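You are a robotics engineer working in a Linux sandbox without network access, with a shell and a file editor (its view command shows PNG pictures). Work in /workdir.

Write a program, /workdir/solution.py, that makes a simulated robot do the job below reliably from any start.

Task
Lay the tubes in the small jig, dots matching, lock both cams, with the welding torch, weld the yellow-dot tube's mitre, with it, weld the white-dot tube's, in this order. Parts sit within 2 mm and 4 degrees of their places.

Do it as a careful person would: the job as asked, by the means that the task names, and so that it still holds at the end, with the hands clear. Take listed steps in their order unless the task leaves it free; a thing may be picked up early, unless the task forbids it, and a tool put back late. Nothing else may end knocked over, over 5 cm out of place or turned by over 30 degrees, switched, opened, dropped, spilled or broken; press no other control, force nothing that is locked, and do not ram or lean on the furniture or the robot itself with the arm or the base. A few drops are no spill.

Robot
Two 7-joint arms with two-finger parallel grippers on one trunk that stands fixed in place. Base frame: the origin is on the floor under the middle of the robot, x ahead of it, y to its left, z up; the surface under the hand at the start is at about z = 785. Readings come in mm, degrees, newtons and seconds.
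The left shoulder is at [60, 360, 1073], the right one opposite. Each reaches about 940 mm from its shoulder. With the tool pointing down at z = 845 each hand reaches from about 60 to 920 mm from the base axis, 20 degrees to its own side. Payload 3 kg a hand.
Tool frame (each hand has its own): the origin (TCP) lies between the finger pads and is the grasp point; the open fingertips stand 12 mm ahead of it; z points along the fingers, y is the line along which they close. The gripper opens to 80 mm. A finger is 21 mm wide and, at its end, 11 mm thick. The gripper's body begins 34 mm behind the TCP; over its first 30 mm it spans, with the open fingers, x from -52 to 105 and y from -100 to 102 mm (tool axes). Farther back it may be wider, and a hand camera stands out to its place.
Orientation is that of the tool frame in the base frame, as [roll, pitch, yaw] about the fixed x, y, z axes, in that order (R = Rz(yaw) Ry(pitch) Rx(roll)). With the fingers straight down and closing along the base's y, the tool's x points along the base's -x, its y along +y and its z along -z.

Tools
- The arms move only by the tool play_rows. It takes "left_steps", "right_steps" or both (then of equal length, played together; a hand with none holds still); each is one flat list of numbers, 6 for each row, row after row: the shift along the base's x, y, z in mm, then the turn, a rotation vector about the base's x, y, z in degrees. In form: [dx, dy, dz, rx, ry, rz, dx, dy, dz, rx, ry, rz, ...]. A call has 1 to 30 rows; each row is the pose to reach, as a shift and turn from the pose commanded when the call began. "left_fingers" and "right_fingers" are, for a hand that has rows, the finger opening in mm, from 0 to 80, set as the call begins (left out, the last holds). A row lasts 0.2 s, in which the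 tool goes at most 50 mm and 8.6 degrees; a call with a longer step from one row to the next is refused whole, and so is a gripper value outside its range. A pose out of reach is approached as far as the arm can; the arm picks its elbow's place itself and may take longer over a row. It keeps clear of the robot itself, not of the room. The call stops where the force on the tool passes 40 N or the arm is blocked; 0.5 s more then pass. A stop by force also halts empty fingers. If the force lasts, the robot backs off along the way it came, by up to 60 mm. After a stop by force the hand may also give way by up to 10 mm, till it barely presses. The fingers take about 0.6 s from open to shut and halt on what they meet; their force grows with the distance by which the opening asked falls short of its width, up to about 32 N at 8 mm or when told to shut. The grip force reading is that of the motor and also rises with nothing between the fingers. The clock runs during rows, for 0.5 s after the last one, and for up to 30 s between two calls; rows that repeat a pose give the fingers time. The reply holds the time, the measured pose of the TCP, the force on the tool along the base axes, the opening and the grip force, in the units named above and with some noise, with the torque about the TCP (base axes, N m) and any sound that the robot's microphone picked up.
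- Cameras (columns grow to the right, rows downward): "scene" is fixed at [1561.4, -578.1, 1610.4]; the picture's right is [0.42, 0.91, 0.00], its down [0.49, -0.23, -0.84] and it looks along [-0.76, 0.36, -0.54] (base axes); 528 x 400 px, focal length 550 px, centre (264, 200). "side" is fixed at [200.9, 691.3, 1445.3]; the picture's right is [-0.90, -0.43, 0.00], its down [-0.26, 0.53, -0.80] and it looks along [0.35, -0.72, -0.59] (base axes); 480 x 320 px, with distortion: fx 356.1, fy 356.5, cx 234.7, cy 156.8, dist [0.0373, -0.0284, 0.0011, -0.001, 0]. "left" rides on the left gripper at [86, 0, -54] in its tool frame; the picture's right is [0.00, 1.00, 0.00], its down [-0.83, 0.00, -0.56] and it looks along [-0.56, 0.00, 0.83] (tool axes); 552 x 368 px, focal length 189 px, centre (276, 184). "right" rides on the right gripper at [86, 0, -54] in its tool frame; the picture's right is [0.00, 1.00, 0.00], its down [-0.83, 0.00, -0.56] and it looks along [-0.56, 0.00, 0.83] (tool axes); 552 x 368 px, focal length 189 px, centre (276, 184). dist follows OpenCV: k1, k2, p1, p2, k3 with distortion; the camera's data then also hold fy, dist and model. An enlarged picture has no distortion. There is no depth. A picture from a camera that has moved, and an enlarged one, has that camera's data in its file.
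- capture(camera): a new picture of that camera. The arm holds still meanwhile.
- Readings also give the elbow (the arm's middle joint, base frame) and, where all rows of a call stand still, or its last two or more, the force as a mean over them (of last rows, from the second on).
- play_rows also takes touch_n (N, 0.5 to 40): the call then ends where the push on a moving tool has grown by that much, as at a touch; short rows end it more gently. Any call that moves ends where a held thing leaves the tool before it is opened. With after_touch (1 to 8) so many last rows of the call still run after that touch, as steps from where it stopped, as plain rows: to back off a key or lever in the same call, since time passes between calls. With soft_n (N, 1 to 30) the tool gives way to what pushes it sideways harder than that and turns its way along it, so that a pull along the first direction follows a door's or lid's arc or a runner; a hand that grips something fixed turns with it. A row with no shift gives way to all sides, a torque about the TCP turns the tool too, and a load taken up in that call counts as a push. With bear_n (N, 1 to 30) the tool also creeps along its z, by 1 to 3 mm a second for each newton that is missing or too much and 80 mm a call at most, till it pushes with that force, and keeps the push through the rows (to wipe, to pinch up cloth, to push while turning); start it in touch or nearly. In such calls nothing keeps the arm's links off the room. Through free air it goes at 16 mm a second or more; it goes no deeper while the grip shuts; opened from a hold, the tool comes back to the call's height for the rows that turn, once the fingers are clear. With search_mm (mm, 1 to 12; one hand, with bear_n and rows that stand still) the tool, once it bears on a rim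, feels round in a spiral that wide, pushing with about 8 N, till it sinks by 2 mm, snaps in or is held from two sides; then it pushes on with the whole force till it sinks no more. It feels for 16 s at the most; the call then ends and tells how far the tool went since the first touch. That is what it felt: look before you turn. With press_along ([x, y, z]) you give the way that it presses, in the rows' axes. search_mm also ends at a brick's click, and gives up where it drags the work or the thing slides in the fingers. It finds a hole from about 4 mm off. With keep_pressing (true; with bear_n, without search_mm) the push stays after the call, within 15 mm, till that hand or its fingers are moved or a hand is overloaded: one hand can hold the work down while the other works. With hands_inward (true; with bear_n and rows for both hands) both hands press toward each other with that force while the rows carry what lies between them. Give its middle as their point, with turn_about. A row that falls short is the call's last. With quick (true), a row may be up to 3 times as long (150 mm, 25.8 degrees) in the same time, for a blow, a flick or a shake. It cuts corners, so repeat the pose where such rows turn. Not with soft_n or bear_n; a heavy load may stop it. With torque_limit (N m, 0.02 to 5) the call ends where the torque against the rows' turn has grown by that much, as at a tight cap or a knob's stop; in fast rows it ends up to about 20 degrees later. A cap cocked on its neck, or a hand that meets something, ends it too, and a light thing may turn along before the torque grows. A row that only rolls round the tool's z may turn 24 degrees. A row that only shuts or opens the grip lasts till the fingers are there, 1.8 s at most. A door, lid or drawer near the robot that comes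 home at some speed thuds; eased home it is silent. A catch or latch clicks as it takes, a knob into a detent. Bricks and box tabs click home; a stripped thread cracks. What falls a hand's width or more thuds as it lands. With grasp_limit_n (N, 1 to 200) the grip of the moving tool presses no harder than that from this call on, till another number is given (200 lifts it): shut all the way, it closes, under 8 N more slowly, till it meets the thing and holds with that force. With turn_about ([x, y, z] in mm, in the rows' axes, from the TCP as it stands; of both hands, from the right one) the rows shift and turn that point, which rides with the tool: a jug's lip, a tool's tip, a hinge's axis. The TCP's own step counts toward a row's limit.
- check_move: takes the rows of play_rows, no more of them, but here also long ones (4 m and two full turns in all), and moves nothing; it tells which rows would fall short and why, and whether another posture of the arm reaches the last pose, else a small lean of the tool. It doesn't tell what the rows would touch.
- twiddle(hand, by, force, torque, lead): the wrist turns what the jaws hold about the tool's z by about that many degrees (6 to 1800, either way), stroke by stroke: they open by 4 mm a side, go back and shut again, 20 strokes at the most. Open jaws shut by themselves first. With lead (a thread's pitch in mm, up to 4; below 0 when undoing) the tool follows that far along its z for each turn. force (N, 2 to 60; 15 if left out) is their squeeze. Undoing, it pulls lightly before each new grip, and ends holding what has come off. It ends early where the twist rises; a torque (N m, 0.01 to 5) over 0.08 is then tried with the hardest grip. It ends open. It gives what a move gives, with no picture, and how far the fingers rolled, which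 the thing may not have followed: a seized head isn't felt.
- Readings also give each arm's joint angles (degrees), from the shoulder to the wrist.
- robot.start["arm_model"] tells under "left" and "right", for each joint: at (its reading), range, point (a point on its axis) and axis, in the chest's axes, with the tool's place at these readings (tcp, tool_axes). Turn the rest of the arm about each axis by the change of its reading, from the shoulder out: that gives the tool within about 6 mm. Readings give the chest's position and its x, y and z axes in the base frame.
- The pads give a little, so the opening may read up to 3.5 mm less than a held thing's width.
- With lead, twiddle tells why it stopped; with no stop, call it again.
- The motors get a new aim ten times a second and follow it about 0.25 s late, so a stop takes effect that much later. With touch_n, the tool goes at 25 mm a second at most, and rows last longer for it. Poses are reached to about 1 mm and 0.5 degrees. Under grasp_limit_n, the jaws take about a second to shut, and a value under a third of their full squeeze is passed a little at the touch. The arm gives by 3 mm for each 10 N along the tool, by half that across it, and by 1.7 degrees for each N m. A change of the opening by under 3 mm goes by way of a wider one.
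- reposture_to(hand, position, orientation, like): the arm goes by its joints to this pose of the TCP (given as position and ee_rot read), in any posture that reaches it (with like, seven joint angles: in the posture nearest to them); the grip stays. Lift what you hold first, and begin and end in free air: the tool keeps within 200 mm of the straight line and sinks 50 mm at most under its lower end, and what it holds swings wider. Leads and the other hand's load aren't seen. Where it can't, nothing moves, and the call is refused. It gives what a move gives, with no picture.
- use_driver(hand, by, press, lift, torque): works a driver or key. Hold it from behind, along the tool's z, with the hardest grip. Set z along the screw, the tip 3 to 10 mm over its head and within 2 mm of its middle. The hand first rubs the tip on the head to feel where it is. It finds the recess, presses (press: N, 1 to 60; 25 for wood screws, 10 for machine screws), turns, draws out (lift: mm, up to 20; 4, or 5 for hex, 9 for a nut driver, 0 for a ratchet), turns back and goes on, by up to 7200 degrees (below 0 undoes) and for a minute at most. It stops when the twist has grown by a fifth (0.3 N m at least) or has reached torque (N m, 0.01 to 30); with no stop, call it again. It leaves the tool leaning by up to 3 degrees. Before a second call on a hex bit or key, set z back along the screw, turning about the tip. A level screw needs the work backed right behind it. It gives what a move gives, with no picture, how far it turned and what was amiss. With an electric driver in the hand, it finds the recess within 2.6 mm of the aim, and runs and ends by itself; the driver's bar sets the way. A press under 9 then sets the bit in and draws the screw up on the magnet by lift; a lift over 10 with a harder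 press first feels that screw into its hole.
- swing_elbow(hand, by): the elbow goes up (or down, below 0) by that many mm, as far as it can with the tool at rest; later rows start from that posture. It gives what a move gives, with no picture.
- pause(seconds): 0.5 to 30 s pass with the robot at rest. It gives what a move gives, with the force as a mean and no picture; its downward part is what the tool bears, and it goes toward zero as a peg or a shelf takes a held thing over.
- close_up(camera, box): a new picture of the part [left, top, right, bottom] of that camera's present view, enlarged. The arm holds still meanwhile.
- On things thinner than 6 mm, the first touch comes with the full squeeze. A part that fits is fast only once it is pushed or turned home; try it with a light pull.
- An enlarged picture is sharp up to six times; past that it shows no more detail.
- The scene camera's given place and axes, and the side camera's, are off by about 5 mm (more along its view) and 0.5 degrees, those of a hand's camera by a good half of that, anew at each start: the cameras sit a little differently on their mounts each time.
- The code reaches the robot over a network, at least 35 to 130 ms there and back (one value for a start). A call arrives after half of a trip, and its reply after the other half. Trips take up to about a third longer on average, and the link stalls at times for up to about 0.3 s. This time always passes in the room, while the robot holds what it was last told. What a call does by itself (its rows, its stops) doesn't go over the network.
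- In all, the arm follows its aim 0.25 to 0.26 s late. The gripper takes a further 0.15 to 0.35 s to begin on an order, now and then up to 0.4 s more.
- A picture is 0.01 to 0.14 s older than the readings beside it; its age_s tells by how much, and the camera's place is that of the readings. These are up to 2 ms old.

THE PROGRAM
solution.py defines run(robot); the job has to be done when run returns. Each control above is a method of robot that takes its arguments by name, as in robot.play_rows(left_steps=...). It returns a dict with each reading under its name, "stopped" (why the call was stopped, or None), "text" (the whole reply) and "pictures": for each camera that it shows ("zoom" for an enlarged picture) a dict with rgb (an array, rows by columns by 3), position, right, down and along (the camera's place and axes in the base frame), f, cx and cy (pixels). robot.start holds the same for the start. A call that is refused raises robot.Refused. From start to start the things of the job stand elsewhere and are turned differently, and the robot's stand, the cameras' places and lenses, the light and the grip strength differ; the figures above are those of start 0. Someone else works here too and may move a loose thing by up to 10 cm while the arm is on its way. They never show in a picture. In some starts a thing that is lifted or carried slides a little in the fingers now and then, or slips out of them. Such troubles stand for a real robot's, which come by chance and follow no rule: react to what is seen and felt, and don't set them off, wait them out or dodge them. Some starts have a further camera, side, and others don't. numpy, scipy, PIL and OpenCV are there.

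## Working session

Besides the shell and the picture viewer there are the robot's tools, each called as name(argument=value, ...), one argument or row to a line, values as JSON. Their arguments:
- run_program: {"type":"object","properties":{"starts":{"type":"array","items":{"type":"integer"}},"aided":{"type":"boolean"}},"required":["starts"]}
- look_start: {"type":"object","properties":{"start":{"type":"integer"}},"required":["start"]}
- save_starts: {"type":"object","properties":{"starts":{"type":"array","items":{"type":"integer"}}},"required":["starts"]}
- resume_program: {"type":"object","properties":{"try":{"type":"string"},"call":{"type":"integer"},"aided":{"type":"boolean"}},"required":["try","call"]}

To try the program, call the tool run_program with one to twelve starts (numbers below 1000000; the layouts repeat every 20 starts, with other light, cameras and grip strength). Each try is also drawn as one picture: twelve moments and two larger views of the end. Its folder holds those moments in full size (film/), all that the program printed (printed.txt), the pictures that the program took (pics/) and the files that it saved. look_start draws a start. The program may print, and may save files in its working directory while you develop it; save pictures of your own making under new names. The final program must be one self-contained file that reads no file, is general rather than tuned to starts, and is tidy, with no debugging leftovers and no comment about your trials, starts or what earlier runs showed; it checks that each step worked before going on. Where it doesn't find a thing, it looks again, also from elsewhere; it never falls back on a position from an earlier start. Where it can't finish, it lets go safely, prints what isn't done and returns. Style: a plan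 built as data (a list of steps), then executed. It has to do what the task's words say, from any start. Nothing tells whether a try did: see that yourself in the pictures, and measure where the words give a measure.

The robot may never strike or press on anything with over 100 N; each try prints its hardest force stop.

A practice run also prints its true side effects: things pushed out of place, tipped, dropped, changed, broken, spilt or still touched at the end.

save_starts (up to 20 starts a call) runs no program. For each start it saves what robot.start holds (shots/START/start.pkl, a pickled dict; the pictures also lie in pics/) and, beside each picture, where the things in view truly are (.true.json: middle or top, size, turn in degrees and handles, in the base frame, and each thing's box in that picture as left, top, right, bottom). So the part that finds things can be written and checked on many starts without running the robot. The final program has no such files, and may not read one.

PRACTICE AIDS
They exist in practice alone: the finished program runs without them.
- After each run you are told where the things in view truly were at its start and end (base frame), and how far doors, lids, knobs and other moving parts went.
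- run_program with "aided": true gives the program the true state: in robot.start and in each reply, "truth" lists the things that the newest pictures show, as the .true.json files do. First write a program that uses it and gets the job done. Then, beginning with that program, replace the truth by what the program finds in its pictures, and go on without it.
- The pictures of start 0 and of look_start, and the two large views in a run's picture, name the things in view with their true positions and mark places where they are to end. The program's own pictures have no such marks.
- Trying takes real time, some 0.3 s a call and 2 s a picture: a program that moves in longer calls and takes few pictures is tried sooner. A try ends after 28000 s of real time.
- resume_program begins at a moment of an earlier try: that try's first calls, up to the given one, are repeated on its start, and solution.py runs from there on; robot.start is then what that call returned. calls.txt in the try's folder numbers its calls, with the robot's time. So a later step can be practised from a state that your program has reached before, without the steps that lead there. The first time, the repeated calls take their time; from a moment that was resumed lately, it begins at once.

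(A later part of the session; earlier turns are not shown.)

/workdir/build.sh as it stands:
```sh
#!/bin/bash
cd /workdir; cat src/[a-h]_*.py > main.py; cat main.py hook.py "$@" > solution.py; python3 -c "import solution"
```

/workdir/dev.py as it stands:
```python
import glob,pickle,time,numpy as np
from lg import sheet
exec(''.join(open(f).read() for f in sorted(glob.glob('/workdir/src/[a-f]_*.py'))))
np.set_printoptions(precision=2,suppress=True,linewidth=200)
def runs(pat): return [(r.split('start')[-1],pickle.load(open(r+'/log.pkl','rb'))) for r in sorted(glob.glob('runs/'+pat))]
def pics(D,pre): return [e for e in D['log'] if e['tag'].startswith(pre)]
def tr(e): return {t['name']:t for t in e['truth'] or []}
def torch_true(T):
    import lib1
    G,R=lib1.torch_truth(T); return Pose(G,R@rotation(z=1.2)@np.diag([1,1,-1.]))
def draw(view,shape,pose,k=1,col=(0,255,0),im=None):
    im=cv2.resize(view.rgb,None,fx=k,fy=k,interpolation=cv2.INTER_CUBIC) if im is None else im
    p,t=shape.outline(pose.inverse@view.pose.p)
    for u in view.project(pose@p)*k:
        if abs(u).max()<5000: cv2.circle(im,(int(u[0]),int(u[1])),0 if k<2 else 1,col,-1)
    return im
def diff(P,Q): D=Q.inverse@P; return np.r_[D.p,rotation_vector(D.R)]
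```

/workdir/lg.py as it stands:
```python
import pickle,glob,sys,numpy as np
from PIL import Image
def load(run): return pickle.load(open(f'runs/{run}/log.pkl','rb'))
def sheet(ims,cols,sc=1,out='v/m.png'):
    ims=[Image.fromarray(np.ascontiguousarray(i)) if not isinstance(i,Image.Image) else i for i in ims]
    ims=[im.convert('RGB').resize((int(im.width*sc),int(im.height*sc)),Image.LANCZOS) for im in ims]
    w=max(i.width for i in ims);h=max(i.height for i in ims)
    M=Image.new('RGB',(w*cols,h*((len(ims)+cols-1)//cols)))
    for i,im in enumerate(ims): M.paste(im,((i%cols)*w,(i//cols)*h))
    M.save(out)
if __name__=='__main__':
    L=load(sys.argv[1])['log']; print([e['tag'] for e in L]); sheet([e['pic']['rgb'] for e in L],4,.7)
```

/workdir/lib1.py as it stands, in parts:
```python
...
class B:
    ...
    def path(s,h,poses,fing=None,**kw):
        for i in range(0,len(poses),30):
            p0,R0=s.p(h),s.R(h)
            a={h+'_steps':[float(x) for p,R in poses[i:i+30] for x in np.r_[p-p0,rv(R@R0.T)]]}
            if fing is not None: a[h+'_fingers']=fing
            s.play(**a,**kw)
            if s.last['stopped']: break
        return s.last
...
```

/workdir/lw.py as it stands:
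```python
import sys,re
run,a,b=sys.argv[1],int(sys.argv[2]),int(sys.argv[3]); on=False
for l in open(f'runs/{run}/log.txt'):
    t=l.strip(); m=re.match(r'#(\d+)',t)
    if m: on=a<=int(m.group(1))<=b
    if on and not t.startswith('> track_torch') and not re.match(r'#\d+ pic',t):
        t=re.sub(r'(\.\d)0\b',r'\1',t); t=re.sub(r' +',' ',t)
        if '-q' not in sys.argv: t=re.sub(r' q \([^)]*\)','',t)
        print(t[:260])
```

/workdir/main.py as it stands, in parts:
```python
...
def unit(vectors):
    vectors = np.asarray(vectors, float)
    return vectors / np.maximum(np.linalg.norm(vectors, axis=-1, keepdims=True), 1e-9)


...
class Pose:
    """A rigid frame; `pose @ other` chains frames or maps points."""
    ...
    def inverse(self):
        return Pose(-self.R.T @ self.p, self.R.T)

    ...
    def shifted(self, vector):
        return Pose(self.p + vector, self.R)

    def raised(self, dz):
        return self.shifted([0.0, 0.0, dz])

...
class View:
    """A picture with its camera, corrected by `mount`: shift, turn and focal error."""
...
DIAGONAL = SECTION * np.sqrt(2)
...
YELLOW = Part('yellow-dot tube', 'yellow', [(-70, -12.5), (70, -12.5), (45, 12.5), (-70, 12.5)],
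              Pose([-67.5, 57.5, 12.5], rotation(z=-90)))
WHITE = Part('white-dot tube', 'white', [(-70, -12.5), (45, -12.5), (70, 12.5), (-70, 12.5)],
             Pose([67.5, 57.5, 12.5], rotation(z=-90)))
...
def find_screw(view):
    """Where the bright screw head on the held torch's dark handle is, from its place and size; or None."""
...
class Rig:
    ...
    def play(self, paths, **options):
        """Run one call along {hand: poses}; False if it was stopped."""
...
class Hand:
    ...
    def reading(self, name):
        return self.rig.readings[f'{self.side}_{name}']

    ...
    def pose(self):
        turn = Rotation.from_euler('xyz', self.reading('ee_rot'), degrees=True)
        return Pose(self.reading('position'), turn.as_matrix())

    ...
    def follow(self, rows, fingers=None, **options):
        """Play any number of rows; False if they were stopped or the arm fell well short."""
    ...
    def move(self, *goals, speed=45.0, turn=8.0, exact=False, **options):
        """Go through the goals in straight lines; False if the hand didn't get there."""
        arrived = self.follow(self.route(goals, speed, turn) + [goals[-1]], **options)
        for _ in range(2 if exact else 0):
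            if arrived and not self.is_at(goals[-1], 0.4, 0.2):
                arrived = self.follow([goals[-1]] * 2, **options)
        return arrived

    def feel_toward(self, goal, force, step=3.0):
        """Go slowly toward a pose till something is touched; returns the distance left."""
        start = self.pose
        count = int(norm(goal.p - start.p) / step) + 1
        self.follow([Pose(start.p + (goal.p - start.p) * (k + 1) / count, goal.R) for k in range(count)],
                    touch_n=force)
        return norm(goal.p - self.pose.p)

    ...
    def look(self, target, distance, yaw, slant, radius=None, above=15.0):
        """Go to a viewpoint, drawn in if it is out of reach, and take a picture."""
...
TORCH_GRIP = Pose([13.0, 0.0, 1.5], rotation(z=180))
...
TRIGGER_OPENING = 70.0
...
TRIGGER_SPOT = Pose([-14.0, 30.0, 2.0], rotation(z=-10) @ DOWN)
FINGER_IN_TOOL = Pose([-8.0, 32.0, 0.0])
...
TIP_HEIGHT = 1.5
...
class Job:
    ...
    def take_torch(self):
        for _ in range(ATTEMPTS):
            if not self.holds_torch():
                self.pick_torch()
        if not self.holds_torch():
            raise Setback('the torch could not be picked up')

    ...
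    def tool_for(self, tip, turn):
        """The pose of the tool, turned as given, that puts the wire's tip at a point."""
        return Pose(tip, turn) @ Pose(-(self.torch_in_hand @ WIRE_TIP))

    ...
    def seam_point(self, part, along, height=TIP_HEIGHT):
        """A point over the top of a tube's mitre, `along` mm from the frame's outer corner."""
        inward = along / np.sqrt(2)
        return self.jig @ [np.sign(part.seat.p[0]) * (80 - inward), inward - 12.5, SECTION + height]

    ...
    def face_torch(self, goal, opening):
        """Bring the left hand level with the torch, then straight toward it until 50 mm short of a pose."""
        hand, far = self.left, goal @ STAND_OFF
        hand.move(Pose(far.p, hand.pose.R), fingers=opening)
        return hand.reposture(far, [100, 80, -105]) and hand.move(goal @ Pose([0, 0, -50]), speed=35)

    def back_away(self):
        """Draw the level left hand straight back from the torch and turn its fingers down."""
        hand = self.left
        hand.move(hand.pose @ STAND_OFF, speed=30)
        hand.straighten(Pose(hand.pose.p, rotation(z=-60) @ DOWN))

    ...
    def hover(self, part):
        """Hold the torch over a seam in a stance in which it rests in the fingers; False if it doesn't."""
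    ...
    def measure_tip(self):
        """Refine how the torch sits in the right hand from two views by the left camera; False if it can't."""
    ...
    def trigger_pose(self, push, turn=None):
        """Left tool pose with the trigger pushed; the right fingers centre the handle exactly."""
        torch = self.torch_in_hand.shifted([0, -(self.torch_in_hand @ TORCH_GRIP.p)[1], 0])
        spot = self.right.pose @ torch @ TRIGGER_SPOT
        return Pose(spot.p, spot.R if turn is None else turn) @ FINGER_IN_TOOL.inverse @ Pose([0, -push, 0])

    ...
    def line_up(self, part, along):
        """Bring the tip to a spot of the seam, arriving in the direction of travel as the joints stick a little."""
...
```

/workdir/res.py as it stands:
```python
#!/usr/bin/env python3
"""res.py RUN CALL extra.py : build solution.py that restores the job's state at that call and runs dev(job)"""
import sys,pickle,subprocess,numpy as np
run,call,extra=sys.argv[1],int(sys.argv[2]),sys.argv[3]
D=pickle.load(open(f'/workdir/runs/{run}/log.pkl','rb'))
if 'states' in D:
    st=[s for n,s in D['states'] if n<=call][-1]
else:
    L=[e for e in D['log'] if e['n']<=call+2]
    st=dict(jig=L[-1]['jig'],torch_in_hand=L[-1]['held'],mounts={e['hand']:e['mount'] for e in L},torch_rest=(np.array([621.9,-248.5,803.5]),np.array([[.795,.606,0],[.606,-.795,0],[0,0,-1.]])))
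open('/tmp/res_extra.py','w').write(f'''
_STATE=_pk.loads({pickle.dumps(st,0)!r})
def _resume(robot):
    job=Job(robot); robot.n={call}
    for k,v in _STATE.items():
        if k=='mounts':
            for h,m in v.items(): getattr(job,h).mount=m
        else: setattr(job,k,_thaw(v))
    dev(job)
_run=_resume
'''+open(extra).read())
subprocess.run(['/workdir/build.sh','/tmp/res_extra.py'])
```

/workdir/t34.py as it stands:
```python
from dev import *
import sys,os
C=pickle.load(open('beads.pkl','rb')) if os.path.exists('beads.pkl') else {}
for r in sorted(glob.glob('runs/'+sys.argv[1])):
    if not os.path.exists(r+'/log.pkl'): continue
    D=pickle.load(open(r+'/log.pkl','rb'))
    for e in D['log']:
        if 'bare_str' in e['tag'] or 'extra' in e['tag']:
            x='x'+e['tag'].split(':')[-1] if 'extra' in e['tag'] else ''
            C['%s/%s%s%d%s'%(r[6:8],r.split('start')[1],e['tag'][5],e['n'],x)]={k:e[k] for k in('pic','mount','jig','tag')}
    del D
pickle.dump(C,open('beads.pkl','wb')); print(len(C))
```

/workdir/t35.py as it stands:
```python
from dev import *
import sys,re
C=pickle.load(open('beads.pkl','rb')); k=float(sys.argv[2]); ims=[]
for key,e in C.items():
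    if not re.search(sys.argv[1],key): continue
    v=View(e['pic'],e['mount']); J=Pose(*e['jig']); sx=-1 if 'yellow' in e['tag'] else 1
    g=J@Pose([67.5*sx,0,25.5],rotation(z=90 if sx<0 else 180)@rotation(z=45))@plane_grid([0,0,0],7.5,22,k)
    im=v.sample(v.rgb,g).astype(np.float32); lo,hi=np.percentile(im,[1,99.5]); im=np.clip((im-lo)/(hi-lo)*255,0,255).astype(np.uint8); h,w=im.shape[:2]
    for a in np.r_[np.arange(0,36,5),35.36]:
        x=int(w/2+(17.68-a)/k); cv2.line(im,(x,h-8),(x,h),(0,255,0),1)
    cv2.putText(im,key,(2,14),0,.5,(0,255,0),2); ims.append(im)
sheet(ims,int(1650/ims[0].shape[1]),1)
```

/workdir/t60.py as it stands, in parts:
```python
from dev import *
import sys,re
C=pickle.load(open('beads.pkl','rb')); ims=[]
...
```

resume_program(
  try="069_start289",
  call=321,
)

```text
start 289: the program ran to its end; ended at 731 s after 61 calls; force stops 0; side effects: none; picture: runs/070_start289/film.png
truly, at the start (base frame, mm): mitred bar middle [649.0, 206.0, 797.0], turned -90.0 degrees; yellow-dot tube middle [624.0, 283.0, 797.0], turned -11.0 degrees; white-dot tube middle [627.0, 400.0, 797.0], turned 8.0 degrees; welding torch middle [643.0, -355.0, 801.0], turned -5.0 degrees; yellow cam lever middle [610.0, 60.0, 811.0], turned to 90.0 degrees (shut 0.0, open 90.0); torch cable middle [717.0, -277.0, 824.0]; torch trigger middle [655.0, -336.0, 801.0], turned to -0.0 degrees (shut 0.0, open 8.0); white cam lever middle [720.0, 60.0, 811.0], turned to 90.0 degrees (shut 0.0, open 90.0); angle bracket middle [837.0, -50.0, 804.0], turned -90.0 degrees; fillet base plate middle [820.0, -50.0, 787.0], turned -90.0 degrees
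truly, at the end (base frame, mm): mitred bar middle [665.0, -87.0, 807.0], turned -90.0 degrees; yellow-dot tube middle [668.0, 197.0, 797.0], turned -11.0 degrees; white-dot tube middle [734.0, -26.0, 812.0], turned -89.0 degrees; welding torch middle [697.0, -81.0, 1011.0], turned 10.0 degrees; torch trigger middle [705.0, -80.0, 1032.0], turned to -0.0 degrees (shut 0.0, open 8.0); gas nozzle middle [594.0, -92.0, 880.0], turned 10.0 degrees; yellow cam lever middle [610.0, 60.0, 811.0], turned to 90.0 degrees (shut 0.0, open 90.0); torch cable middle [703.0, -297.0, 1044.0]; white cam lever middle [720.0, 60.0, 811.0], turned to 90.0 degrees (shut 0.0, open 90.0); angle bracket middle [837.0, -50.0, 804.0], turned -90.0 degrees; fillet base plate middle [820.0, -50.0, 787.0], turned -90.0 degrees; channel offcut middle [860.0, 79.0, 810.0], turned -90.0 degrees; near frame rail middle [996.0, -8.0, 869.0], turned -90.0 degrees; channel offcut middle [860.0, 156.0, 810.0], turned -92.0 degrees; near clamp arm middle [1019.0, -281.0, 900.0], turned to 1.3 degrees (shut 0.0, open 85.0); near clamp handle middle [1051.0, -281.0, 950.0], turned to -0.0 degrees (shut 0.0, open 60.0)
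truly, parts that move: yellow cam lever turns from 0 (shut) to 90 (open) degrees: 90 at the start, 90 to 90 on the way, 90 at the end; torch trigger turns from 0 (shut) to 8 (open) degrees: -0 at the start, -0 to 4.2 on the way, -0 at the end; white cam lever turns from 0 (shut) to 90 (open) degrees: 90 at the start, 90 to 90 on the way, 90 at the end; near clamp arm turns from 0 (shut) to 85 (open) degrees: 1.3 at the start, 1.3 to 1.3 on the way, 1.3 at the end; near clamp handle turns from 0 (shut) to 60 (open) degrees: -0 at the start, -0 to -0 on the way, -0 at the end; first ram pusher slides from 0 (shut) to 25 (open) mm: 21.7 at the start, 21.7 to 21.7 on the way, 21.7 at the end
start [ 0.39 -0.77  2.57] [ 0.1  -0.01 -0.04]
free [ 1.15 -1.83  1.89] [ 0.09  0.01 -0.14]
along [ 3.84 -1.39  2.39] [ 0.1  -0.02 -0.14]
along [ 7.43 -0.64  2.69] [ 0.07  0.01 -0.14]
along [10.97 -1.61  1.59] [ 0.09  0.02 -0.13]
along [14.09 -1.85  2.09] [ 0.09  0.02 -0.14]
down [14.51 -1.    1.29] [ 729.3  -80.7 1068.6] [ 0.08  0.   -0.14] [0.3, -0.2, -7.2]
down [14.37 -1.28 -0.11] [ 729.4  -81.  1067.2] [ 0.09 -0.   -0.15] [0.2, 0.8, -8.2]
down [15.08 -1.7  -1.21] [ 730.2  -80.8 1066.1] [ 0.09 -0.01 -0.13] [-0.7, 0.6, -7.5]
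down [15.8  -2.35 -2.29] [ 731.2  -80.9 1065. ] [ 0.08  0.01 -0.14] [0.0, 0.6, -7.5]
down [15.65 -1.56 -3.41] [ 730.5  -80.3 1063.9] [ 0.06  0.   -0.13] [0.3, 0.7, -7.0]
down [15.65 -1.98 -4.61] [ 730.8  -80.6 1062.7] [ 0.06 -0.02 -0.14] [0.0, 0.1, -6.3]
down [16.   -1.35 -5.51] [ 730.6  -79.9 1061.8] [ 0.09  0.01 -0.11] [0.3, -0.8, -7.0]
```

```bash
cd /workdir && cat > t61.py <<'E'
from dev import *
import sys
for r in sorted(glob.glob('runs/'+sys.argv[1])):
    if not os.path.exists(r+'/log.pkl'): continue
    D=pickle.load(open(r+'/log.pkl','rb')); out=[]; last=None
    for e in D['log']:
        if 'line_up' in e['tag']:
            L,R,H=Pose(*e['left']),Pose(*e['right']),Pose(*e['held'])
            torch=H.shifted([0,-(H@TORCH_GRIP.p)[1],0]); spot=R@torch@TRIGGER_SPOT
            d=spot.inverse@(L@FINGER_IN_TOOL).p
            if last is None or e['n']-last>8: out.append('\n   '+e['tag'][5]+str(e['n']))
            last=e['n']; out.append('%.1f'%-d[1])
    print(r[5:],*out); del D
E
grep -n "^import\|^from" dev.py; sed -i 's/^import sys$/import sys,os/' t61.py; python3 t61.py '06[89]*'; python3 t61.py '065*'
```

```text
1:import glob,pickle,time,numpy as np
2:from lg import sheetTraceback (most recent call last):
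  File "/workdir/t61.py", line 9, in <module>
    torch=H.shifted([0,-(H@TORCH_GRIP.p)[1],0]); spot=R@torch@TRIGGER_SPOT
                           ^^^^^^^^^^
NameError: name 'TORCH_GRIP' is not defined
Traceback (most recent call last):
  File "/workdir/t61.py", line 9, in <module>
    torch=H.shifted([0,-(H@TORCH_GRIP.p)[1],0]); spot=R@torch@TRIGGER_SPOT
                           ^^^^^^^^^^
NameError: name 'TORCH_GRIP' is not defined
```

```bash
cd /workdir && sed -i 's/^from dev import \*$/from dev import *\nfrom main import TORCH_GRIP,TRIGGER_SPOT,FINGER_IN_TOOL/' t61.py; python3 t61.py '06[89]*'; python3 t61.py '065*'
```

```text
Traceback (most recent call last):
  File "/workdir/t61.py", line 10, in <module>
    torch=H.shifted([0,-(H@TORCH_GRIP.p)[1],0]); spot=R@torch@TRIGGER_SPOT
                                                      ~~~~~~~^~~~~~~~~~~~~
  File "<string>", line 55, in __matmul__
TypeError: float() argument must be a string or a real number, not 'Pose'
Traceback (most recent call last):
  File "/workdir/t61.py", line 10, in <module>
    torch=H.shifted([0,-(H@TORCH_GRIP.p)[1],0]); spot=R@torch@TRIGGER_SPOT
                                                      ~~~~~~~^~~~~~~~~~~~~
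  File "<string>", line 55, in __matmul__
TypeError: float() argument must be a string or a real number, not 'Pose'
```

```bash
cd /workdir && sed -i 's/^from main import TORCH_GRIP,TRIGGER_SPOT,FINGER_IN_TOOL/from main import TORCH_GRIP,TRIGGER_SPOT,FINGER_IN_TOOL,Pose/' t61.py; python3 t61.py '06[89]*'; python3 t61.py '065*'
```

```text
068_start253 
   y169 0.9 4.0 3.5 1.7 2.7 4.3 4.2 3.6 5.4 1.1 3.5 2.9 
   y251 -0.1 2.9 4.8 3.1 -0.5 3.0 6.0 2.8 
   w321 -0.3 4.6 3.9 4.2 4.4 2.0 2.9 3.9 3.9 
   w394 0.6 2.5 
   w446 -0.5 4.1 4.2
069_start270 
   y208 -1.3 3.9 1.4 2.8 4.6 
   w280 0.7 3.6 4.5 0.3 3.1 4.6 3.9
069_start271 
   y181 0.5 3.1 5.4 1.5 3.8 3.6 4.6 3.7 
   w240 0.0 4.6 3.3 4.5 4.3 1.1 2.9
069_start272 
   y183 0.8 2.0 4.1 0.4 4.1 
   w233 -0.4 3.1 3.8 4.0 1.7 4.2 
   w328 1.6 3.3 4.2
069_start273 
   y167 -0.5 3.2 4.8 3.0 -0.6 5.2 3.3 
   w234 -0.7 3.6 4.9 1.0 3.2 4.4
069_start274 
   y265 1.6 3.3 -1.4 4.2 
   y311 0.5 4.4 
   w363 -1.5 4.0 4.5 4.9 3.3 1.8 2.5 3.8 4.5
069_start275 
   y184 0.1 3.2 4.8 0.0 5.0 4.0 3.5 5.0 
   w254 -3.0 4.2 3.0 4.8 4.3 0.0 4.3
069_start281 
   y237 -0.9 3.0 4.0 4.4 4.6 4.4 0.7 3.1 
   w318 -0.4 2.7 -0.1 2.7 3.4
069_start289 
   y306 0.5 2.6 7.0 2.2 4.6 5.0 1.0 3.0 
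   y708 1.5 3.5 4.9 3.4 4.9 
   y783 -0.8 2.9 4.6 3.8 3.5 
   y847 1.2 2.8 4.6 
   y916 0.5 5.9 
   y982 -0.4 4.9
065_start245 
   y181 0.5 3.6 4.5 1.0 3.6 3.8 
   w245 0.3 3.3 4.0 0.6 3.6 4.1
065_start247 
   y193 1.3 3.3 4.2 4.1 5.1 4.7 -0.4 4.1 4.7 
   w266 -1.3 4.4 3.5 0.7 3.4
065_start250 
   y239 -0.6 3.0 4.7 3.9 1.6 2.2 
   w325 0.3 2.2 3.2 4.9 0.5 3.5 5.1 4.2 4.0 5.1
065_start253 
   y169 0.5 2.8 3.9 1.0 3.0 
   w230 0.6 2.8 5.0 4.3 -0.0 3.9 4.2 3.7
065_start258 
   y182 0.7 3.9 4.0 4.4 0.1 3.2 4.0 
   w249 1.0 3.6 -0.8 4.0 3.9 5.1
065_start259 
   y169 -1.0 3.5 5.3 4.3 3.1 4.8 2.9 0.9 3.4 
   y230 2.0 3.9 3.4 4.9 4.1 
   w280 -0.5 2.9 5.4 0.9 3.9
065_start261 
   y210 -1.6 4.7 3.8 4.3 0.6 2.9 5.8 3.0 3.8 
   w272 0.4 1.9 3.9 4.5 1.6 2.7 4.2 5.7
065_start269 
   y167 0.3 3.0 3.5 0.1 3.5 4.6 3.9 
   w245 0.2 4.0 -1.0 4.4 4.6 4.0 3.7 4.6
```

```bash
cd /workdir && cat > x18.py <<'E'
def _al(job,part):
    a=job.seam_point(part,0); u=unit(job.seam_point(part,10)-a); d=job.tip-a
    return np.round([d@u, np.cross(u,d)[2], d[2]+TIP_HEIGHT],2)
def _push(job):
    return round(-(job.trigger_pose(0,job.left.pose.R).inverse@job.left.pose.p)[1],1)
def _ang(job):
    r=job.rig.robot.capture(camera='right')
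    return [{k:v for k,v in t.items() if k not in('centre','size','box','name','handles')} for t in r.get('truth') or [] if 'trigger' in t['name']]
def dev(job):
    for part in (YELLOW,WHITE):
        _ST['stack'].append('weld:'+part.colour)
        job.take_torch()
        print(job.hover(part) and job.measure_tip())
        job.right.move(job.tool_for(job.seam_point(part,10,30),job.right.pose.R),speed=10)
        rest=job.trigger_pose(0)
        job.face_torch(rest,TRIGGER_OPENING); job.left.feel_toward(rest,5,step=5)
        home=job.right.pose; base=job.trigger_pose(0,job.left.pose.R)
        for k in range(4):
            for push in (1.0,10.0):
                job.rig.play({job.right:[home]*4,job.left:[base@Pose([0,-push,0])]*4})
                print(part.colour,'air',push,_push(job),_al(job,part),job.left.reading('wrist_force'),'click' in job.rig.readings['text'])
        job.left.follow([base]*2)
        if part is YELLOW:
            for along,push in ((4,5.8),(13,6.6),(22,7.4),(31,8.2)):
                job.line_up(part,along)
                job.left.follow([job.trigger_pose(push,job.left.pose.R)]*2)
                print('tack',along,push,_push(job),_al(job,part),job.left.reading('wrist_force'),'click' in job.rig.readings['text'],_ang(job))
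                job.left.follow([job.trigger_pose(0,job.left.pose.R)]*2)
                print('   off','click' in job.rig.readings['text'])
        job.left.move(job.left.pose @ Pose([0, 3, 0])); job.back_away()
        job.right.move(job.right.pose.raised(30), job.right.pose.shifted([0, -170, 50]), speed=20)
        if part is YELLOW:
            _ST['stack'].append('extra:%s:5'%part.colour); job.left.look(job.seam_point(part,DIAGONAL/2,0.5),200,-90,15,radius=30); _ST['stack'].pop()
            job.left.move(job.left.pose.shifted([0,150,80]))
        _ST['stack'].pop()
E
python3 res.py 065_start253 141 x18.py
```

```text
(no output)
```

resume_program(
  try="065_start253",
  call=141,
  aided=true,
)

```text
start 253: the program ran to its end; ended at 452 s after 153 calls; force stops 0; side effects: none; picture: runs/071_start253/film.png
truly, at the start (base frame, mm): mitred bar middle [474.0, 243.0, 797.0], turned -85.0 degrees; yellow-dot tube middle [541.0, 296.0, 797.0], turned 5.0 degrees; white-dot tube middle [489.0, 378.0, 797.0], turned 31.0 degrees; welding torch middle [533.0, -293.0, 801.0], turned -1.0 degrees; near clamp handle middle [951.0, -231.0, 950.0], turned to -0.0 degrees (shut 0.0, open 60.0); near clamp arm middle [919.0, -231.0, 900.0], turned to 1.3 degrees (shut 0.0, open 85.0); angle bracket middle [737.0, 0.0, 804.0], turned -90.0 degrees; fillet base plate middle [720.0, 0.0, 787.0], turned -90.0 degrees; torch trigger middle [543.0, -273.0, 802.0], turned to -0.0 degrees (shut 0.0, open 8.0); torch cable middle [904.0, -282.0, 861.0]; yellow cam lever middle [510.0, 110.0, 811.0], turned to 90.0 degrees (shut 0.0, open 90.0); near frame rail middle [896.0, 42.0, 869.0], turned -90.0 degrees; white cam lever middle [620.0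, 110.0, 811.0], turned to 90.0 degrees (shut 0.0, open 90.0); channel offcut middle [760.0, 129.0, 810.0], turned -90.0 degrees; first ram pusher middle [902.0, -416.0, 877.0], slid to 21.7 (shut 0.0, open 25.0)
truly, at the end (base frame, mm): mitred bar middle [565.0, -38.0, 807.0], turned -90.0 degrees; yellow-dot tube middle [498.0, 20.0, 807.0], turned -90.0 degrees; white-dot tube middle [632.0, 20.0, 807.0], turned -90.0 degrees; welding torch middle [727.0, -204.0, 1076.0], turned 12.0 degrees; torch trigger middle [733.0, -204.0, 1097.0], turned to -0.0 degrees (shut 0.0, open 8.0); gas nozzle middle [634.0, -217.0, 937.0], turned 12.0 degrees; channel offcut middle [760.0, 206.0, 810.0], turned -92.0 degrees; near clamp handle middle [951.0, -231.0, 950.0], turned to -0.0 degrees (shut 0.0, open 60.0); torch cable middle [966.0, -327.0, 1008.0]; white cam lever middle [633.0, 122.0, 811.0], turned to 0.0 degrees (shut 0.0, open 90.0); channel offcut middle [760.0, 129.0, 810.0], turned -90.0 degrees; near clamp arm middle [919.0, -231.0, 900.0], turned to 1.3 degrees (shut 0.0, open 85.0); yellow cam lever middle [498.0, 122.0, 811.0], turned to 0.4 degrees (shut 0.0, open 90.0); near frame rail middle [896.0, 42.0, 869.0], turned -90.0 degrees; angle bracket middle [737.0, 0.0, 804.0], turned -90.0 degrees; fillet base plate middle [720.0, 0.0, 787.0], turned -90.0 degrees
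truly, parts that move: near clamp handle turns from 0 (shut) to 60 (open) degrees: -0 at the start, -0 to -0 on the way, -0 at the end; near clamp arm turns from 0 (shut) to 85 (open) degrees: 1.3 at the start, 1.3 to 1.3 on the way, 1.3 at the end; torch trigger turns from 0 (shut) to 8 (open) degrees: -0 at the start, -0 to 6.7 on the way, -0 at the end; yellow cam lever turns from 0 (shut) to 90 (open) degrees: 90 at the start, 0.4 to 90 on the way, 0.4 at the end; white cam lever turns from 0 (shut) to 90 (open) degrees: 90 at the start, 0 to 90 on the way, 0 at the end; first ram pusher slides from 0 (shut) to 25 (open) mm: 21.7 at the start, 21.7 to 21.7 on the way, 21.7 at the end
True
yellow air 1.0 1.1 [ 9.24  0.01 30.36] [-0.1, 0.2, 0.5] False
yellow air 10.0 7.9 [ 8.03  1.25 30.93] [3.8, 0.5, -0.8] True
yellow air 1.0 2.8 [10.02 -0.62 30.26] [0.2, -0.1, 0.3] False
yellow air 10.0 8.2 [ 8.45  1.29 31.91] [2.2, 0.2, -1.5] True
yellow air 1.0 2.7 [ 9.67 -1.4  29.46] [-1.1, -0.2, 0.6] False
yellow air 10.0 8.0 [ 8.1   0.78 31.08] [2.6, 2.3, -0.8] True
yellow air 1.0 3.7 [11.85 -1.24 28.66] [0.8, 1.0, -1.3] False
yellow air 10.0 9.1 [ 8.67  0.61 30.66] [3.3, 1.5, -0.9] True
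tack 4 5.8 5.9 [2.99 0.16 2.58] [2.8, 0.8, -1.5] False [{'moves': 'turns', 'axis': [0.23, -0.97, -0.07], 'pivot': [581.0, -38.0, 999.0], 'now': 3.2, 'shut_open': [0.0, 8.0]}]
   off False
tack 13 6.6 6.2 [12.18  0.93  2.73] [2.8, 0.8, -1.0] False [{'moves': 'turns', 'axis': [0.23, -0.97, -0.07], 'pivot': [587.0, -31.0, 999.0], 'now': 3.7, 'shut_open': [0.0, 8.0]}]
   off False
tack 22 7.4 6.8 [22.18  0.19  1.12] [1.9, 0.7, -1.7] False [{'moves': 'turns', 'axis': [0.23, -0.97, -0.07], 'pivot': [594.0, -25.0, 998.0], 'now': 4.4, 'shut_open': [0.0, 8.0]}]
   off False
tack 31 8.2 7.0 [31.01  0.43  1.25] [3.2, 1.6, -1.5] False [{'moves': 'turns', 'axis': [0.22, -0.97, -0.07], 'pivot': [601.0, -18.0, 998.0], 'now': 4.5, 'shut_open': [0.0, 8.0]}]
   off False
True
white air 1.0 0.7 [10.36 -0.28 29.61] [0.4, 0.4, 0.8] False
white air 10.0 7.6 [11.28  0.88 30.2 ] [3.2, 0.7, -0.7] True
white air 1.0 2.8 [ 9.77 -0.47 30.  ] [0.5, -1.2, -1.0] False
white air 10.0 8.9 [12.43  0.26 30.11] [3.5, 0.6, -2.1] True
white air 1.0 3.4 [ 7.44 -1.91 27.83] [1.0, 0.3, -0.9] False
white air 10.0 6.9 [11.34  1.38 31.08] [3.7, 2.0, 0.6] False
white air 1.0 2.8 [ 9.92 -1.59 29.04] [1.0, -0.2, -0.9] False
white air 10.0 7.3 [10.04  0.08 30.01] [3.8, 0.9, -0.3] True
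```

```bash
cd /workdir; python3 t34.py '071*'; python3 t35.py '^71' 0.06
```

```text
231
```

View /workdir/v/m.png

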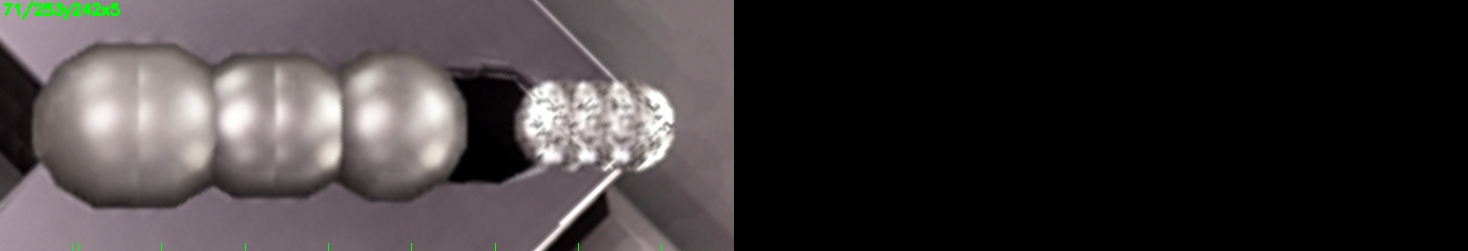

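```bash
cd /workdir && python3 lw.py 069_start289 333 396 | cut -c1-200 | grep -v "back_away\|face_torch\|> \|repo"; cat src/e_torch.py | sed -n 60,120p
```

```text
#333 687.5 play (r 17 (742.4 -234.6 1119.2) F (-1.0 0.4 -7.1) T [ 0.11 -0.06 -0.11] gap 34.8)
< weld_runs:yellow 2
#334 690.2 play (l 10 (597.3 -55.6 971.9) F (-0.3 -0.3 -0.5) T [ 0.02 -0.03 -0.03] gap 70.7)
#337 693.9 play (l 9 (592.5 -82.0 975.1) F (0.3 -0.5 -0.2) T [0.03 0.01 0.04] gap 70.7)
#340 697.2 play (l 7 (594.0 71.4 1055.1) F (-1.1 -0.1 -0.4) T [ 0. -0.03 -0.01] gap 70.7)
< bare_stretches:yellow ((0.5 3.3))
< take_torch None
< track_torch True tip in hand [266.71 -86.16 7.63] <[12.7 -0.2 -0.8] [ -0.3 2. 179.7]>
< better_stance:yellow [12. 44. 2.]
#343 701.4 play (r 11 (728.6 -78.6 1108.3) F (-0.1 -0.9 -6.8) T [ 0.08 -0. -0.19] gap 35.3)
< track_torch False tip in hand [266.71 -86.16 7.63] <[12.7 -0.2 -0.8] [ -0.3 2. 179.7]>
< mean_torque [ 0.07 -0.01 -0.2 ]
< track_torch False tip in hand [266.71 -86.16 7.63] <[12.7 -0.2 -0.8] [ -0.3 2. 179.7]>
< better_stance:yellow [15.08 46.39 -3.22]
#354 712.3 play (r 4 (713.4 -49.6 1112.8) F (-0.2 -0.8 -7.1) T [ 0.06 -0.05 -0.19] gap 35.3)
#355 714.5 play (l 8 (656.8 231.8 1133.0) F (-0.1 -0.8 0.0) T [ 0.05 -0. -0.03] gap 0.0)
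#357 720.3 play (l 11 (721.8 30.6 1141.0) F (0.8 -0.7 0.5) T [ 0.03 0.01 -0.03] gap 0.0)
#358 723.5 play (l 13 (734.1 -15.7 1142.2) F (-0.4 0.0 -0.3) T [ 0.01 0.01 -0. ] gap 0.0)
#359 727.0 play (l 14 (659.2 232.1 1133.5) F (-0.8 -0.1 1.1) T [-0.03 0.03 0.03] gap 0.0)
#360 728.0 play (l 2 (659.3 232.1 1133.4) F (-0.3 -0.1 0.8) T [ 0.02 -0.03 0.01] gap 0.0)
< track_torch False tip in hand [267.6 -84.7 -1.5] <[13. 0. -1.5] [ 0. 0. -180.]>
< square_torch None
< track_torch False tip in hand [267.6 -84.7 -1.5] <[13. 0. -1.5] [ 0. 0. -180.]>
< mean_torque [ 0.06 -0.03 -0.21]
< track_torch False tip in hand [267.6 -84.7 -1.5] <[13. 0. -1.5] [ 0. 0. -180.]>
< better_stance:yellow [17. 52.65 -7. ]
#374 743.2 play (r 4 (679.0 -27.5 1122.1) F (-0.1 -0.4 -6.7) T [ 0.05 -0.01 -0.3 ] gap 35.3)
#375 744.7 play (l 4 (601.7 251.0 1130.3) F (-0.3 0.0 -0.7) T [-0.03 -0.02 -0.01] gap 0.0)
#377 750.8 play (l 11 (675.7 53.8 1148.2) F (-0.5 0.3 0.4) T [0.03 0. 0.04] gap 0.0)
#378 754.0 play (l 13 (692.8 9.0 1153.9) F (-1.4 0.4 0.3) T [-0.02 0.01 -0.01] gap 0.0)
#379 757.6 play (l 15 (599.8 249.9 1126.5) F (-0.1 -0.5 0.2) T [-0. 0.01 0.01] gap 0.0)
#380 758.7 play (l 2 (599.9 249.8 1126.4) F (-0.6 0.3 0.4) T [-0. -0.03 -0.02] gap 0.0)
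< track_torch False tip in hand [267.6 -84.7 -1.5] <[13. 0. -1.5] [ 0. 0. -180.]>
< square_torch None
< track_torch False tip in hand [267.6 -84.7 -1.5] <[13. 0. -1.5] [ 0. 0. -180.]>
< mean_torque [ 0.05 -0.05 -0.24]
< track_torch False tip in hand [267.6 -84.7 -1.5] <[13. 0. -1.5] [ 0. 0. -180.]>
< better_stance:yellow [17. 70.51 -7. ]
#394 774.6 play (r 7 (596.8 -52.6 1139.7) F (0.5 -0.3 -6.6) T [ 0.03 0. -0.24] gap 35.3)
#395 776.3 play (l 5 (514.7 225.6 1144.6) F (0.1 0.5 -0.7) T [ 0. -0.01 -0.02] gap 0.0)
NOZZLE_ROD = [on_nozzle(63, 9.5), on_nozzle(26.8, 9.5), on_nozzle(10.8, 7)]
NOZZLE_RIMS = [(on_nozzle(10.8, 7), NOZZLE_AXIS[:2]), (on_nozzle(64.3, 9.5), 1e-3 * NOZZLE_AXIS[:2])]
HANDLE = Rods(HANDLE_RODS, HANDLE_RIMS)
TORCH = Rods(HANDLE_RODS + [NECK_ROD, NOZZLE_ROD], HANDLE_RIMS + NOZZLE_RIMS)
SWAN_NECK = Rods([NECK_ROD[1:], NOZZLE_ROD], NOZZLE_RIMS)
NOZZLE = Rods([NOZZLE_ROD], NOZZLE_RIMS, spacing=1.5)
TRIGGER_MIDDLE = np.array([-40.0, 25.0, 0.0])


def search_torch(views, centre, half_x, half_y):
    """Pose and match of the torch lying on the table, found by way of its red trigger."""
    step = 2.0
    grid = plane_grid([centre[0], centre[1], TABLE_Z + HANDLE_RADIUS], half_x, half_y, step)
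    red = sum(tint(view.sample(view.rgb, grid), 'red') for view in views)
    red = np.maximum(cv2.GaussianBlur(red, (0, 0), 1) - cv2.GaussianBlur(red, (0, 0), 6) - 8, 0)
    coarse, fine = ([Edges(view, blur) for view in views] for blur in (1.8, 1.0))
    found = []
    for index in peaks(cv2.GaussianBlur(red, (0, 0), 6), 8, 15):
        turns = [Pose(grid[index], rotation(z=yaw) @ rotation(x=side)) @ Pose(-TRIGGER_MIDDLE)
                 for yaw in range(0, 360, 3) for side in (0, 180)]
        for pose in sorted(turns, key=lambda pose: -match(coarse, TORCH, pose))[:2]:
            found.append(fit(coarse, TORCH, pose, (7, 4, 0, 0, 0, 3), rounds=6))
    found = [fit(fine, TORCH, pose, (3, 1.5, 0, 2, 0.3, 1)) for pose, _ in best(found, 3)]
    return max(found, key=lambda item: item[1], default=(None, 0.0))


def sight_nozzle(views, pose, grip):
    """The held torch's pose near `pose`, having turned about the point `grip`; None if its nozzle doesn't show."""
    coarse, medium, fine = ([Edges(view, blur) for view in views] for blur in (6.0, 3.0, 1.5))
    spread = np.array([2.5, 0, 0, 2, 1.5, 1.2])
    guesses = [pose @ Pose(grip, rotation(y=twist)) @ Pose(-grip) for twist in (0, -4, 4)]
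    found = [fit(coarse, SWAN_NECK, guess, spread, grip) for guess in guesses]
    found = [fit(medium, SWAN_NECK, guess, 0.4 * spread, grip) for guess, _ in found]
    pose, _ = fit(fine, NOZZLE, best(found, 1)[0][0], 0.15 * spread, grip)
    return pose if min(match([edges], NOZZLE, pose) for edges in fine) > 0.3 else None


def find_screw(view):
    """Where the bright screw head on the held torch's dark handle is, from its place and size; or None."""
    grey = view.rgb.mean(2).astype(np.float32)
    shade, found = np.log(grey + 10), []
    for radius in (6.5, 8, 10, 12.5, 15.5, 19):
        blobs = cv2.GaussianBlur(shade, (0, 0), 0.5 * radius) - cv2.GaussianBlur(shade, (0, 0), radius)
        for row, column in np.add(peaks(blobs[40:290, 230:322], 3, 15), [40, 230]):
            reach = int(1.7 * radius)
            dy, dx = np.mgrid[-reach:reach + 1, -reach:reach + 1]
            patch, spread = grey[row + dy, column + dx], np.hypot(dx, dy) / radius
            ring = patch[(spread > 1.35) & (spread < 1.7)]
            dark, bright = np.median(ring), np.median(patch[spread < 0.7])
            cover = np.clip(2 * (patch - dark) / max(bright - dark, 1) - 0.5, 0, 1) * (spread < 1.5)
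            if bright < 1.2 * np.percentile(ring, 95) + 5:
                continue
            offsets = np.c_[dx.ravel(), dy.ravel()]
            moments = np.cov(offsets.T, aweights=cover.ravel() + 1e-9, ddof=0)
            across, down = 2 * np.sqrt(np.diag(moments))
            if 0.5 < down / across < 1.3 and cover.sum() > 0.93 * np.pi * across * down:
                pixel = np.average(offsets, 0, cover.ravel()) + [column + 0.5, row + 0.5]
                ray = view.rays(pixel)
                depth = SCREW_RADIUS * view.f / (across - 0.6) / (ray @ view.pose.R[:, 2])
                found.append((np.log(bright / (dark + 5)) - abs(np.log(across / radius)), view.pose.p + depth * ray))
    return max(found, key=lambda item: item[0], default=(0, None))[1]
```

```bash
cd /workdir && cat > t62.py <<'E'
from dev import *
import main as M,sys
D=pickle.load(open('runs/069_start289/log.pkl','rb')); ims=[]; keep=[]
for e in D['log']:
    if 'track_torch' in e['tag']:
        keep.append((e['n'],e['pic'],e['mount']))
pickle.dump(keep,open('screw289.pkl','wb'))
pivot=M.Pose(M.TWIST_PIVOT)
for n,pic,mount in keep:
    s=M.find_screw(M.View(pic,mount,pivot.inverse@M.CAMERA_IN_TOOL))
    print(n,'-' if s is None else np.round(s,1),end=' | ')
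    if n in (282,292,324,342,345,353,363,373,383,393,403,413,495,498,506,664,667,675):
        im=cv2.resize(np.array(pic['rgb'])[70:260,200:352],None,fx=1.75,fy=1.75,interpolation=cv2.INTER_CUBIC); cv2.putText(im,'%d %s'%(n,s is not None),(2,14),0,.5,(0,255,0),2); ims.append(im)
sheet(ims,6,1)
E
python3 t62.py
```

```text
280 [ 85.2  -1.4 -15.1] | 283 [ 85.2  -1.4 -15.1] | 291 [ 85.2  -1.4 -15.1] | 299 [ 85.2  -1.4 -15. ] | 306 [ 85.2  -1.4 -15. ] | 309 [ 85.2  -1.4 -15. ] | 312 [ 85.2  -1.4 -14.9] | 315 [ 85.2  -1.4 -15. ] | 318 [ 85.2  -1.4 -15. ] | 321 [ 85.2  -1.4 -15. ] | 324 [ 85.2  -1.4 -15.1] | 327 [ 85.2  -1.4 -15. ] | 342 [ 85.2  -1.4 -14.9] | 345 - | 353 - | 363 - | 365 - | 373 - | 383 - | 385 - | 393 - | 403 - | 405 - | 413 - | 423 - | 425 - | 433 - | 443 - | 445 - | 453 - | 463 - | 465 - | 473 - | 483 - | 485 - | 493 - | 495 - | 498 [ 51.5   8.  -16.9] | 506 [ 51.4   8.1 -16.8] | 509 - | 517 - | 527 - | 529 - | 537 - | 547 - | 549 - | 557 - | 567 - | 569 - | 577 - | 587 - | 589 - | 597 - | 607 - | 609 - | 617 - | 627 - | 629 - | 637 - | 660 [85.  -0.9 -2.7] | 663 [85.  -0.9 -3. ] | 671 [85.  -0.9 -3. ] | 674 [85.1 -0.9 -3.1] | 682 [85.1 -0.9 -3.1] | 685 [85.  -0.9 -3.1] | 693 [85.1 -0.9 -3.1] | 701 [85.  -0.9 -2.8] | 708 [85.1 -0.9 -2.9] | 711 [85.  -0.9 -2.8] | 714 [85.  -0.9 -2.8] | 717 [85.  -0.9 -2.8] | 720 [85.  -0.9 -2.8] | 735 [85.  -0.9 -2.6] | 738 [85.  -0.9 -2.7] | 746 [85.  -0.9 -2.7] | 749 [85.  -0.9 -2.6] | 757 [85.1 -0.9 -2.7] | 760 [85.  -0.9 -2.6] | 768 [85.  -0.9 -2.6] | 776 [85.1 -0.9 -2.8] | 783 [85.1 -0.9 -2.8] | 786 [85.1 -0.9 -2.7] | 789 [85.1 -0.9 -2.7] | 792 [85.1 -0.9 -2.8] | 795 [85.1 -0.9 -2.8] | 810 [85.1 -0.9 -2.7] | 813 [85.1 -0.9 -2.7] | 821 [85.  -0.9 -2.5] | 824 [85.  -0.9 -2.5] | 832 [85.1 -0.9 -2.6] | 840 [85.1 -0.9 -2.6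] | 847 [85.1 -0.9 -2.7] | 850 [85.1 -0.9 -2.5] | 853 [85.  -0.9 -2.4] | 868 [85.1 -0.9 -2.5] | 871 [85.1 -0.9 -2.5] | 879 [85.1 -0.9 -2.5] | 882 [85.1 -0.9 -2.6] | 890 [85.1 -0.9 -2.6] | 893 [85.1 -0.9 -2.7] | 901 [85.1 -0.9 -2.7] | 909 [85.1 -0.9 -2.6] | 916 [85.1 -0.9 -2.4] | 919 [85.2 -1.  -2.7] | 934 [85.  -0.9 -2.2] | 937 [85.1 -0.9 -2.3] | 945 [85.  -0.9 -2.2] | 948 [85.1 -0.9 -2.3] | 956 [85. -1. -2.] | 959 [85.  -1.  -2.1] | 967 [85.1 -1.  -2.1] | 975 [85.1 -1.  -2.2] | 982 [85.1 -1.  -2.2] | 985 [91.3 -0.7 -4.3] | 
```

View /workdir/v/m.png

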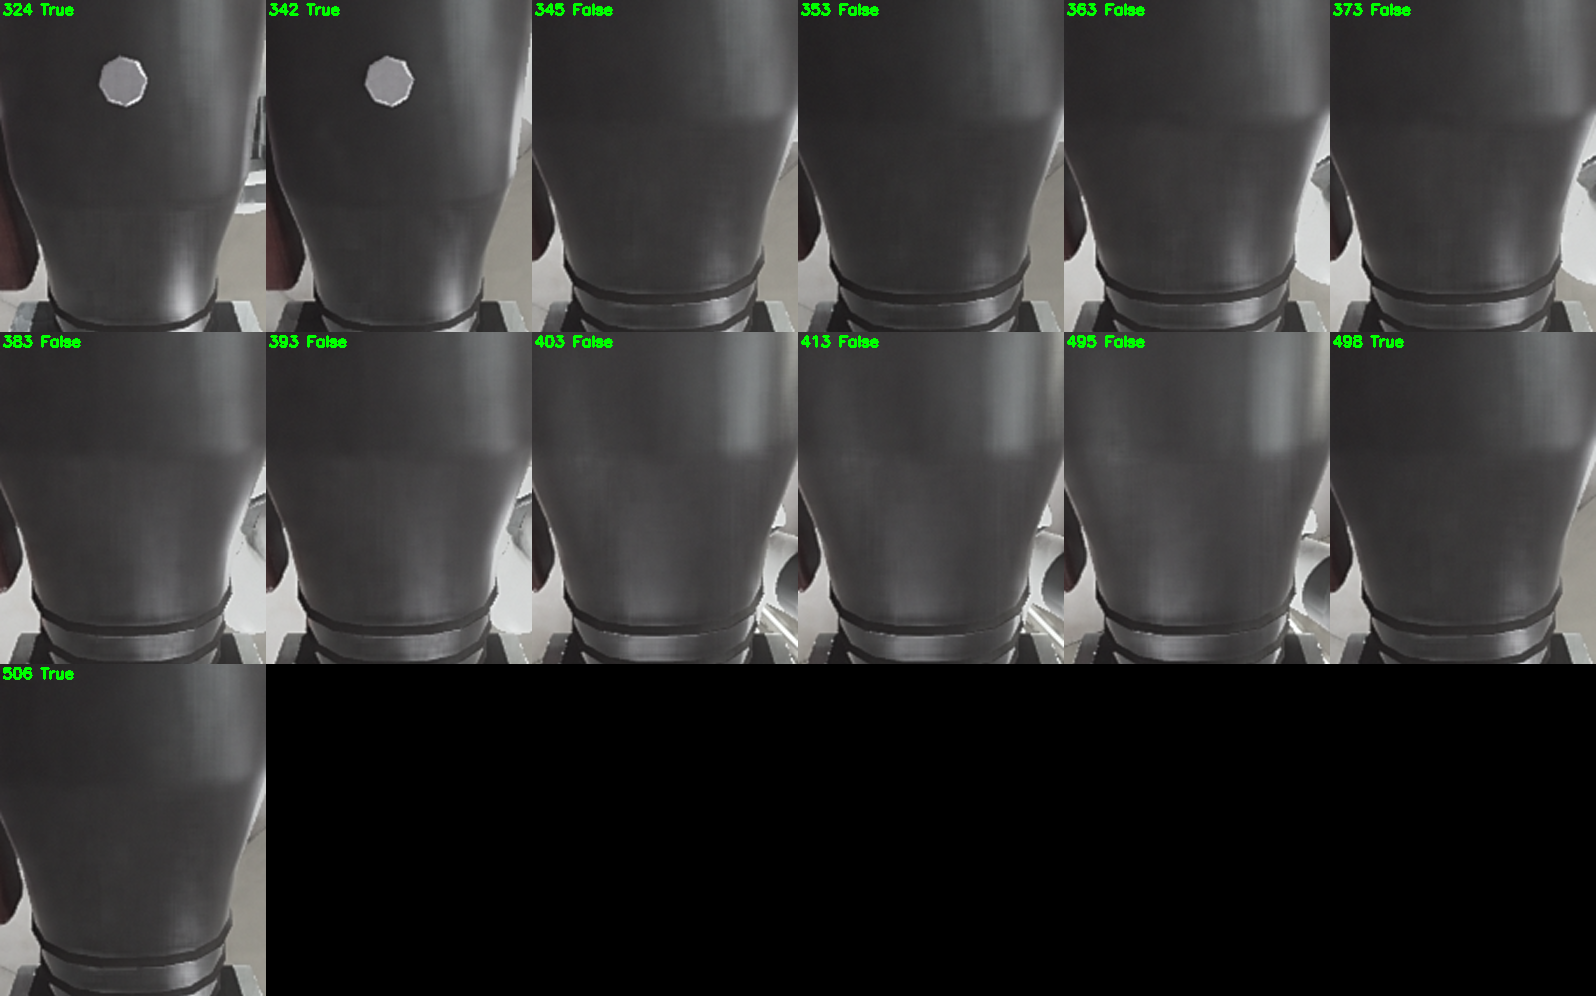

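```bash
cd /workdir && python3 - <<'E'
from dev import *
K=pickle.load(open('screw289.pkl','rb')); ims=[np.array(p['rgb']) for n,p,m in K if n in (342,345,985)]
sheet(ims,3,1)
E
```

```text
(no output)
```

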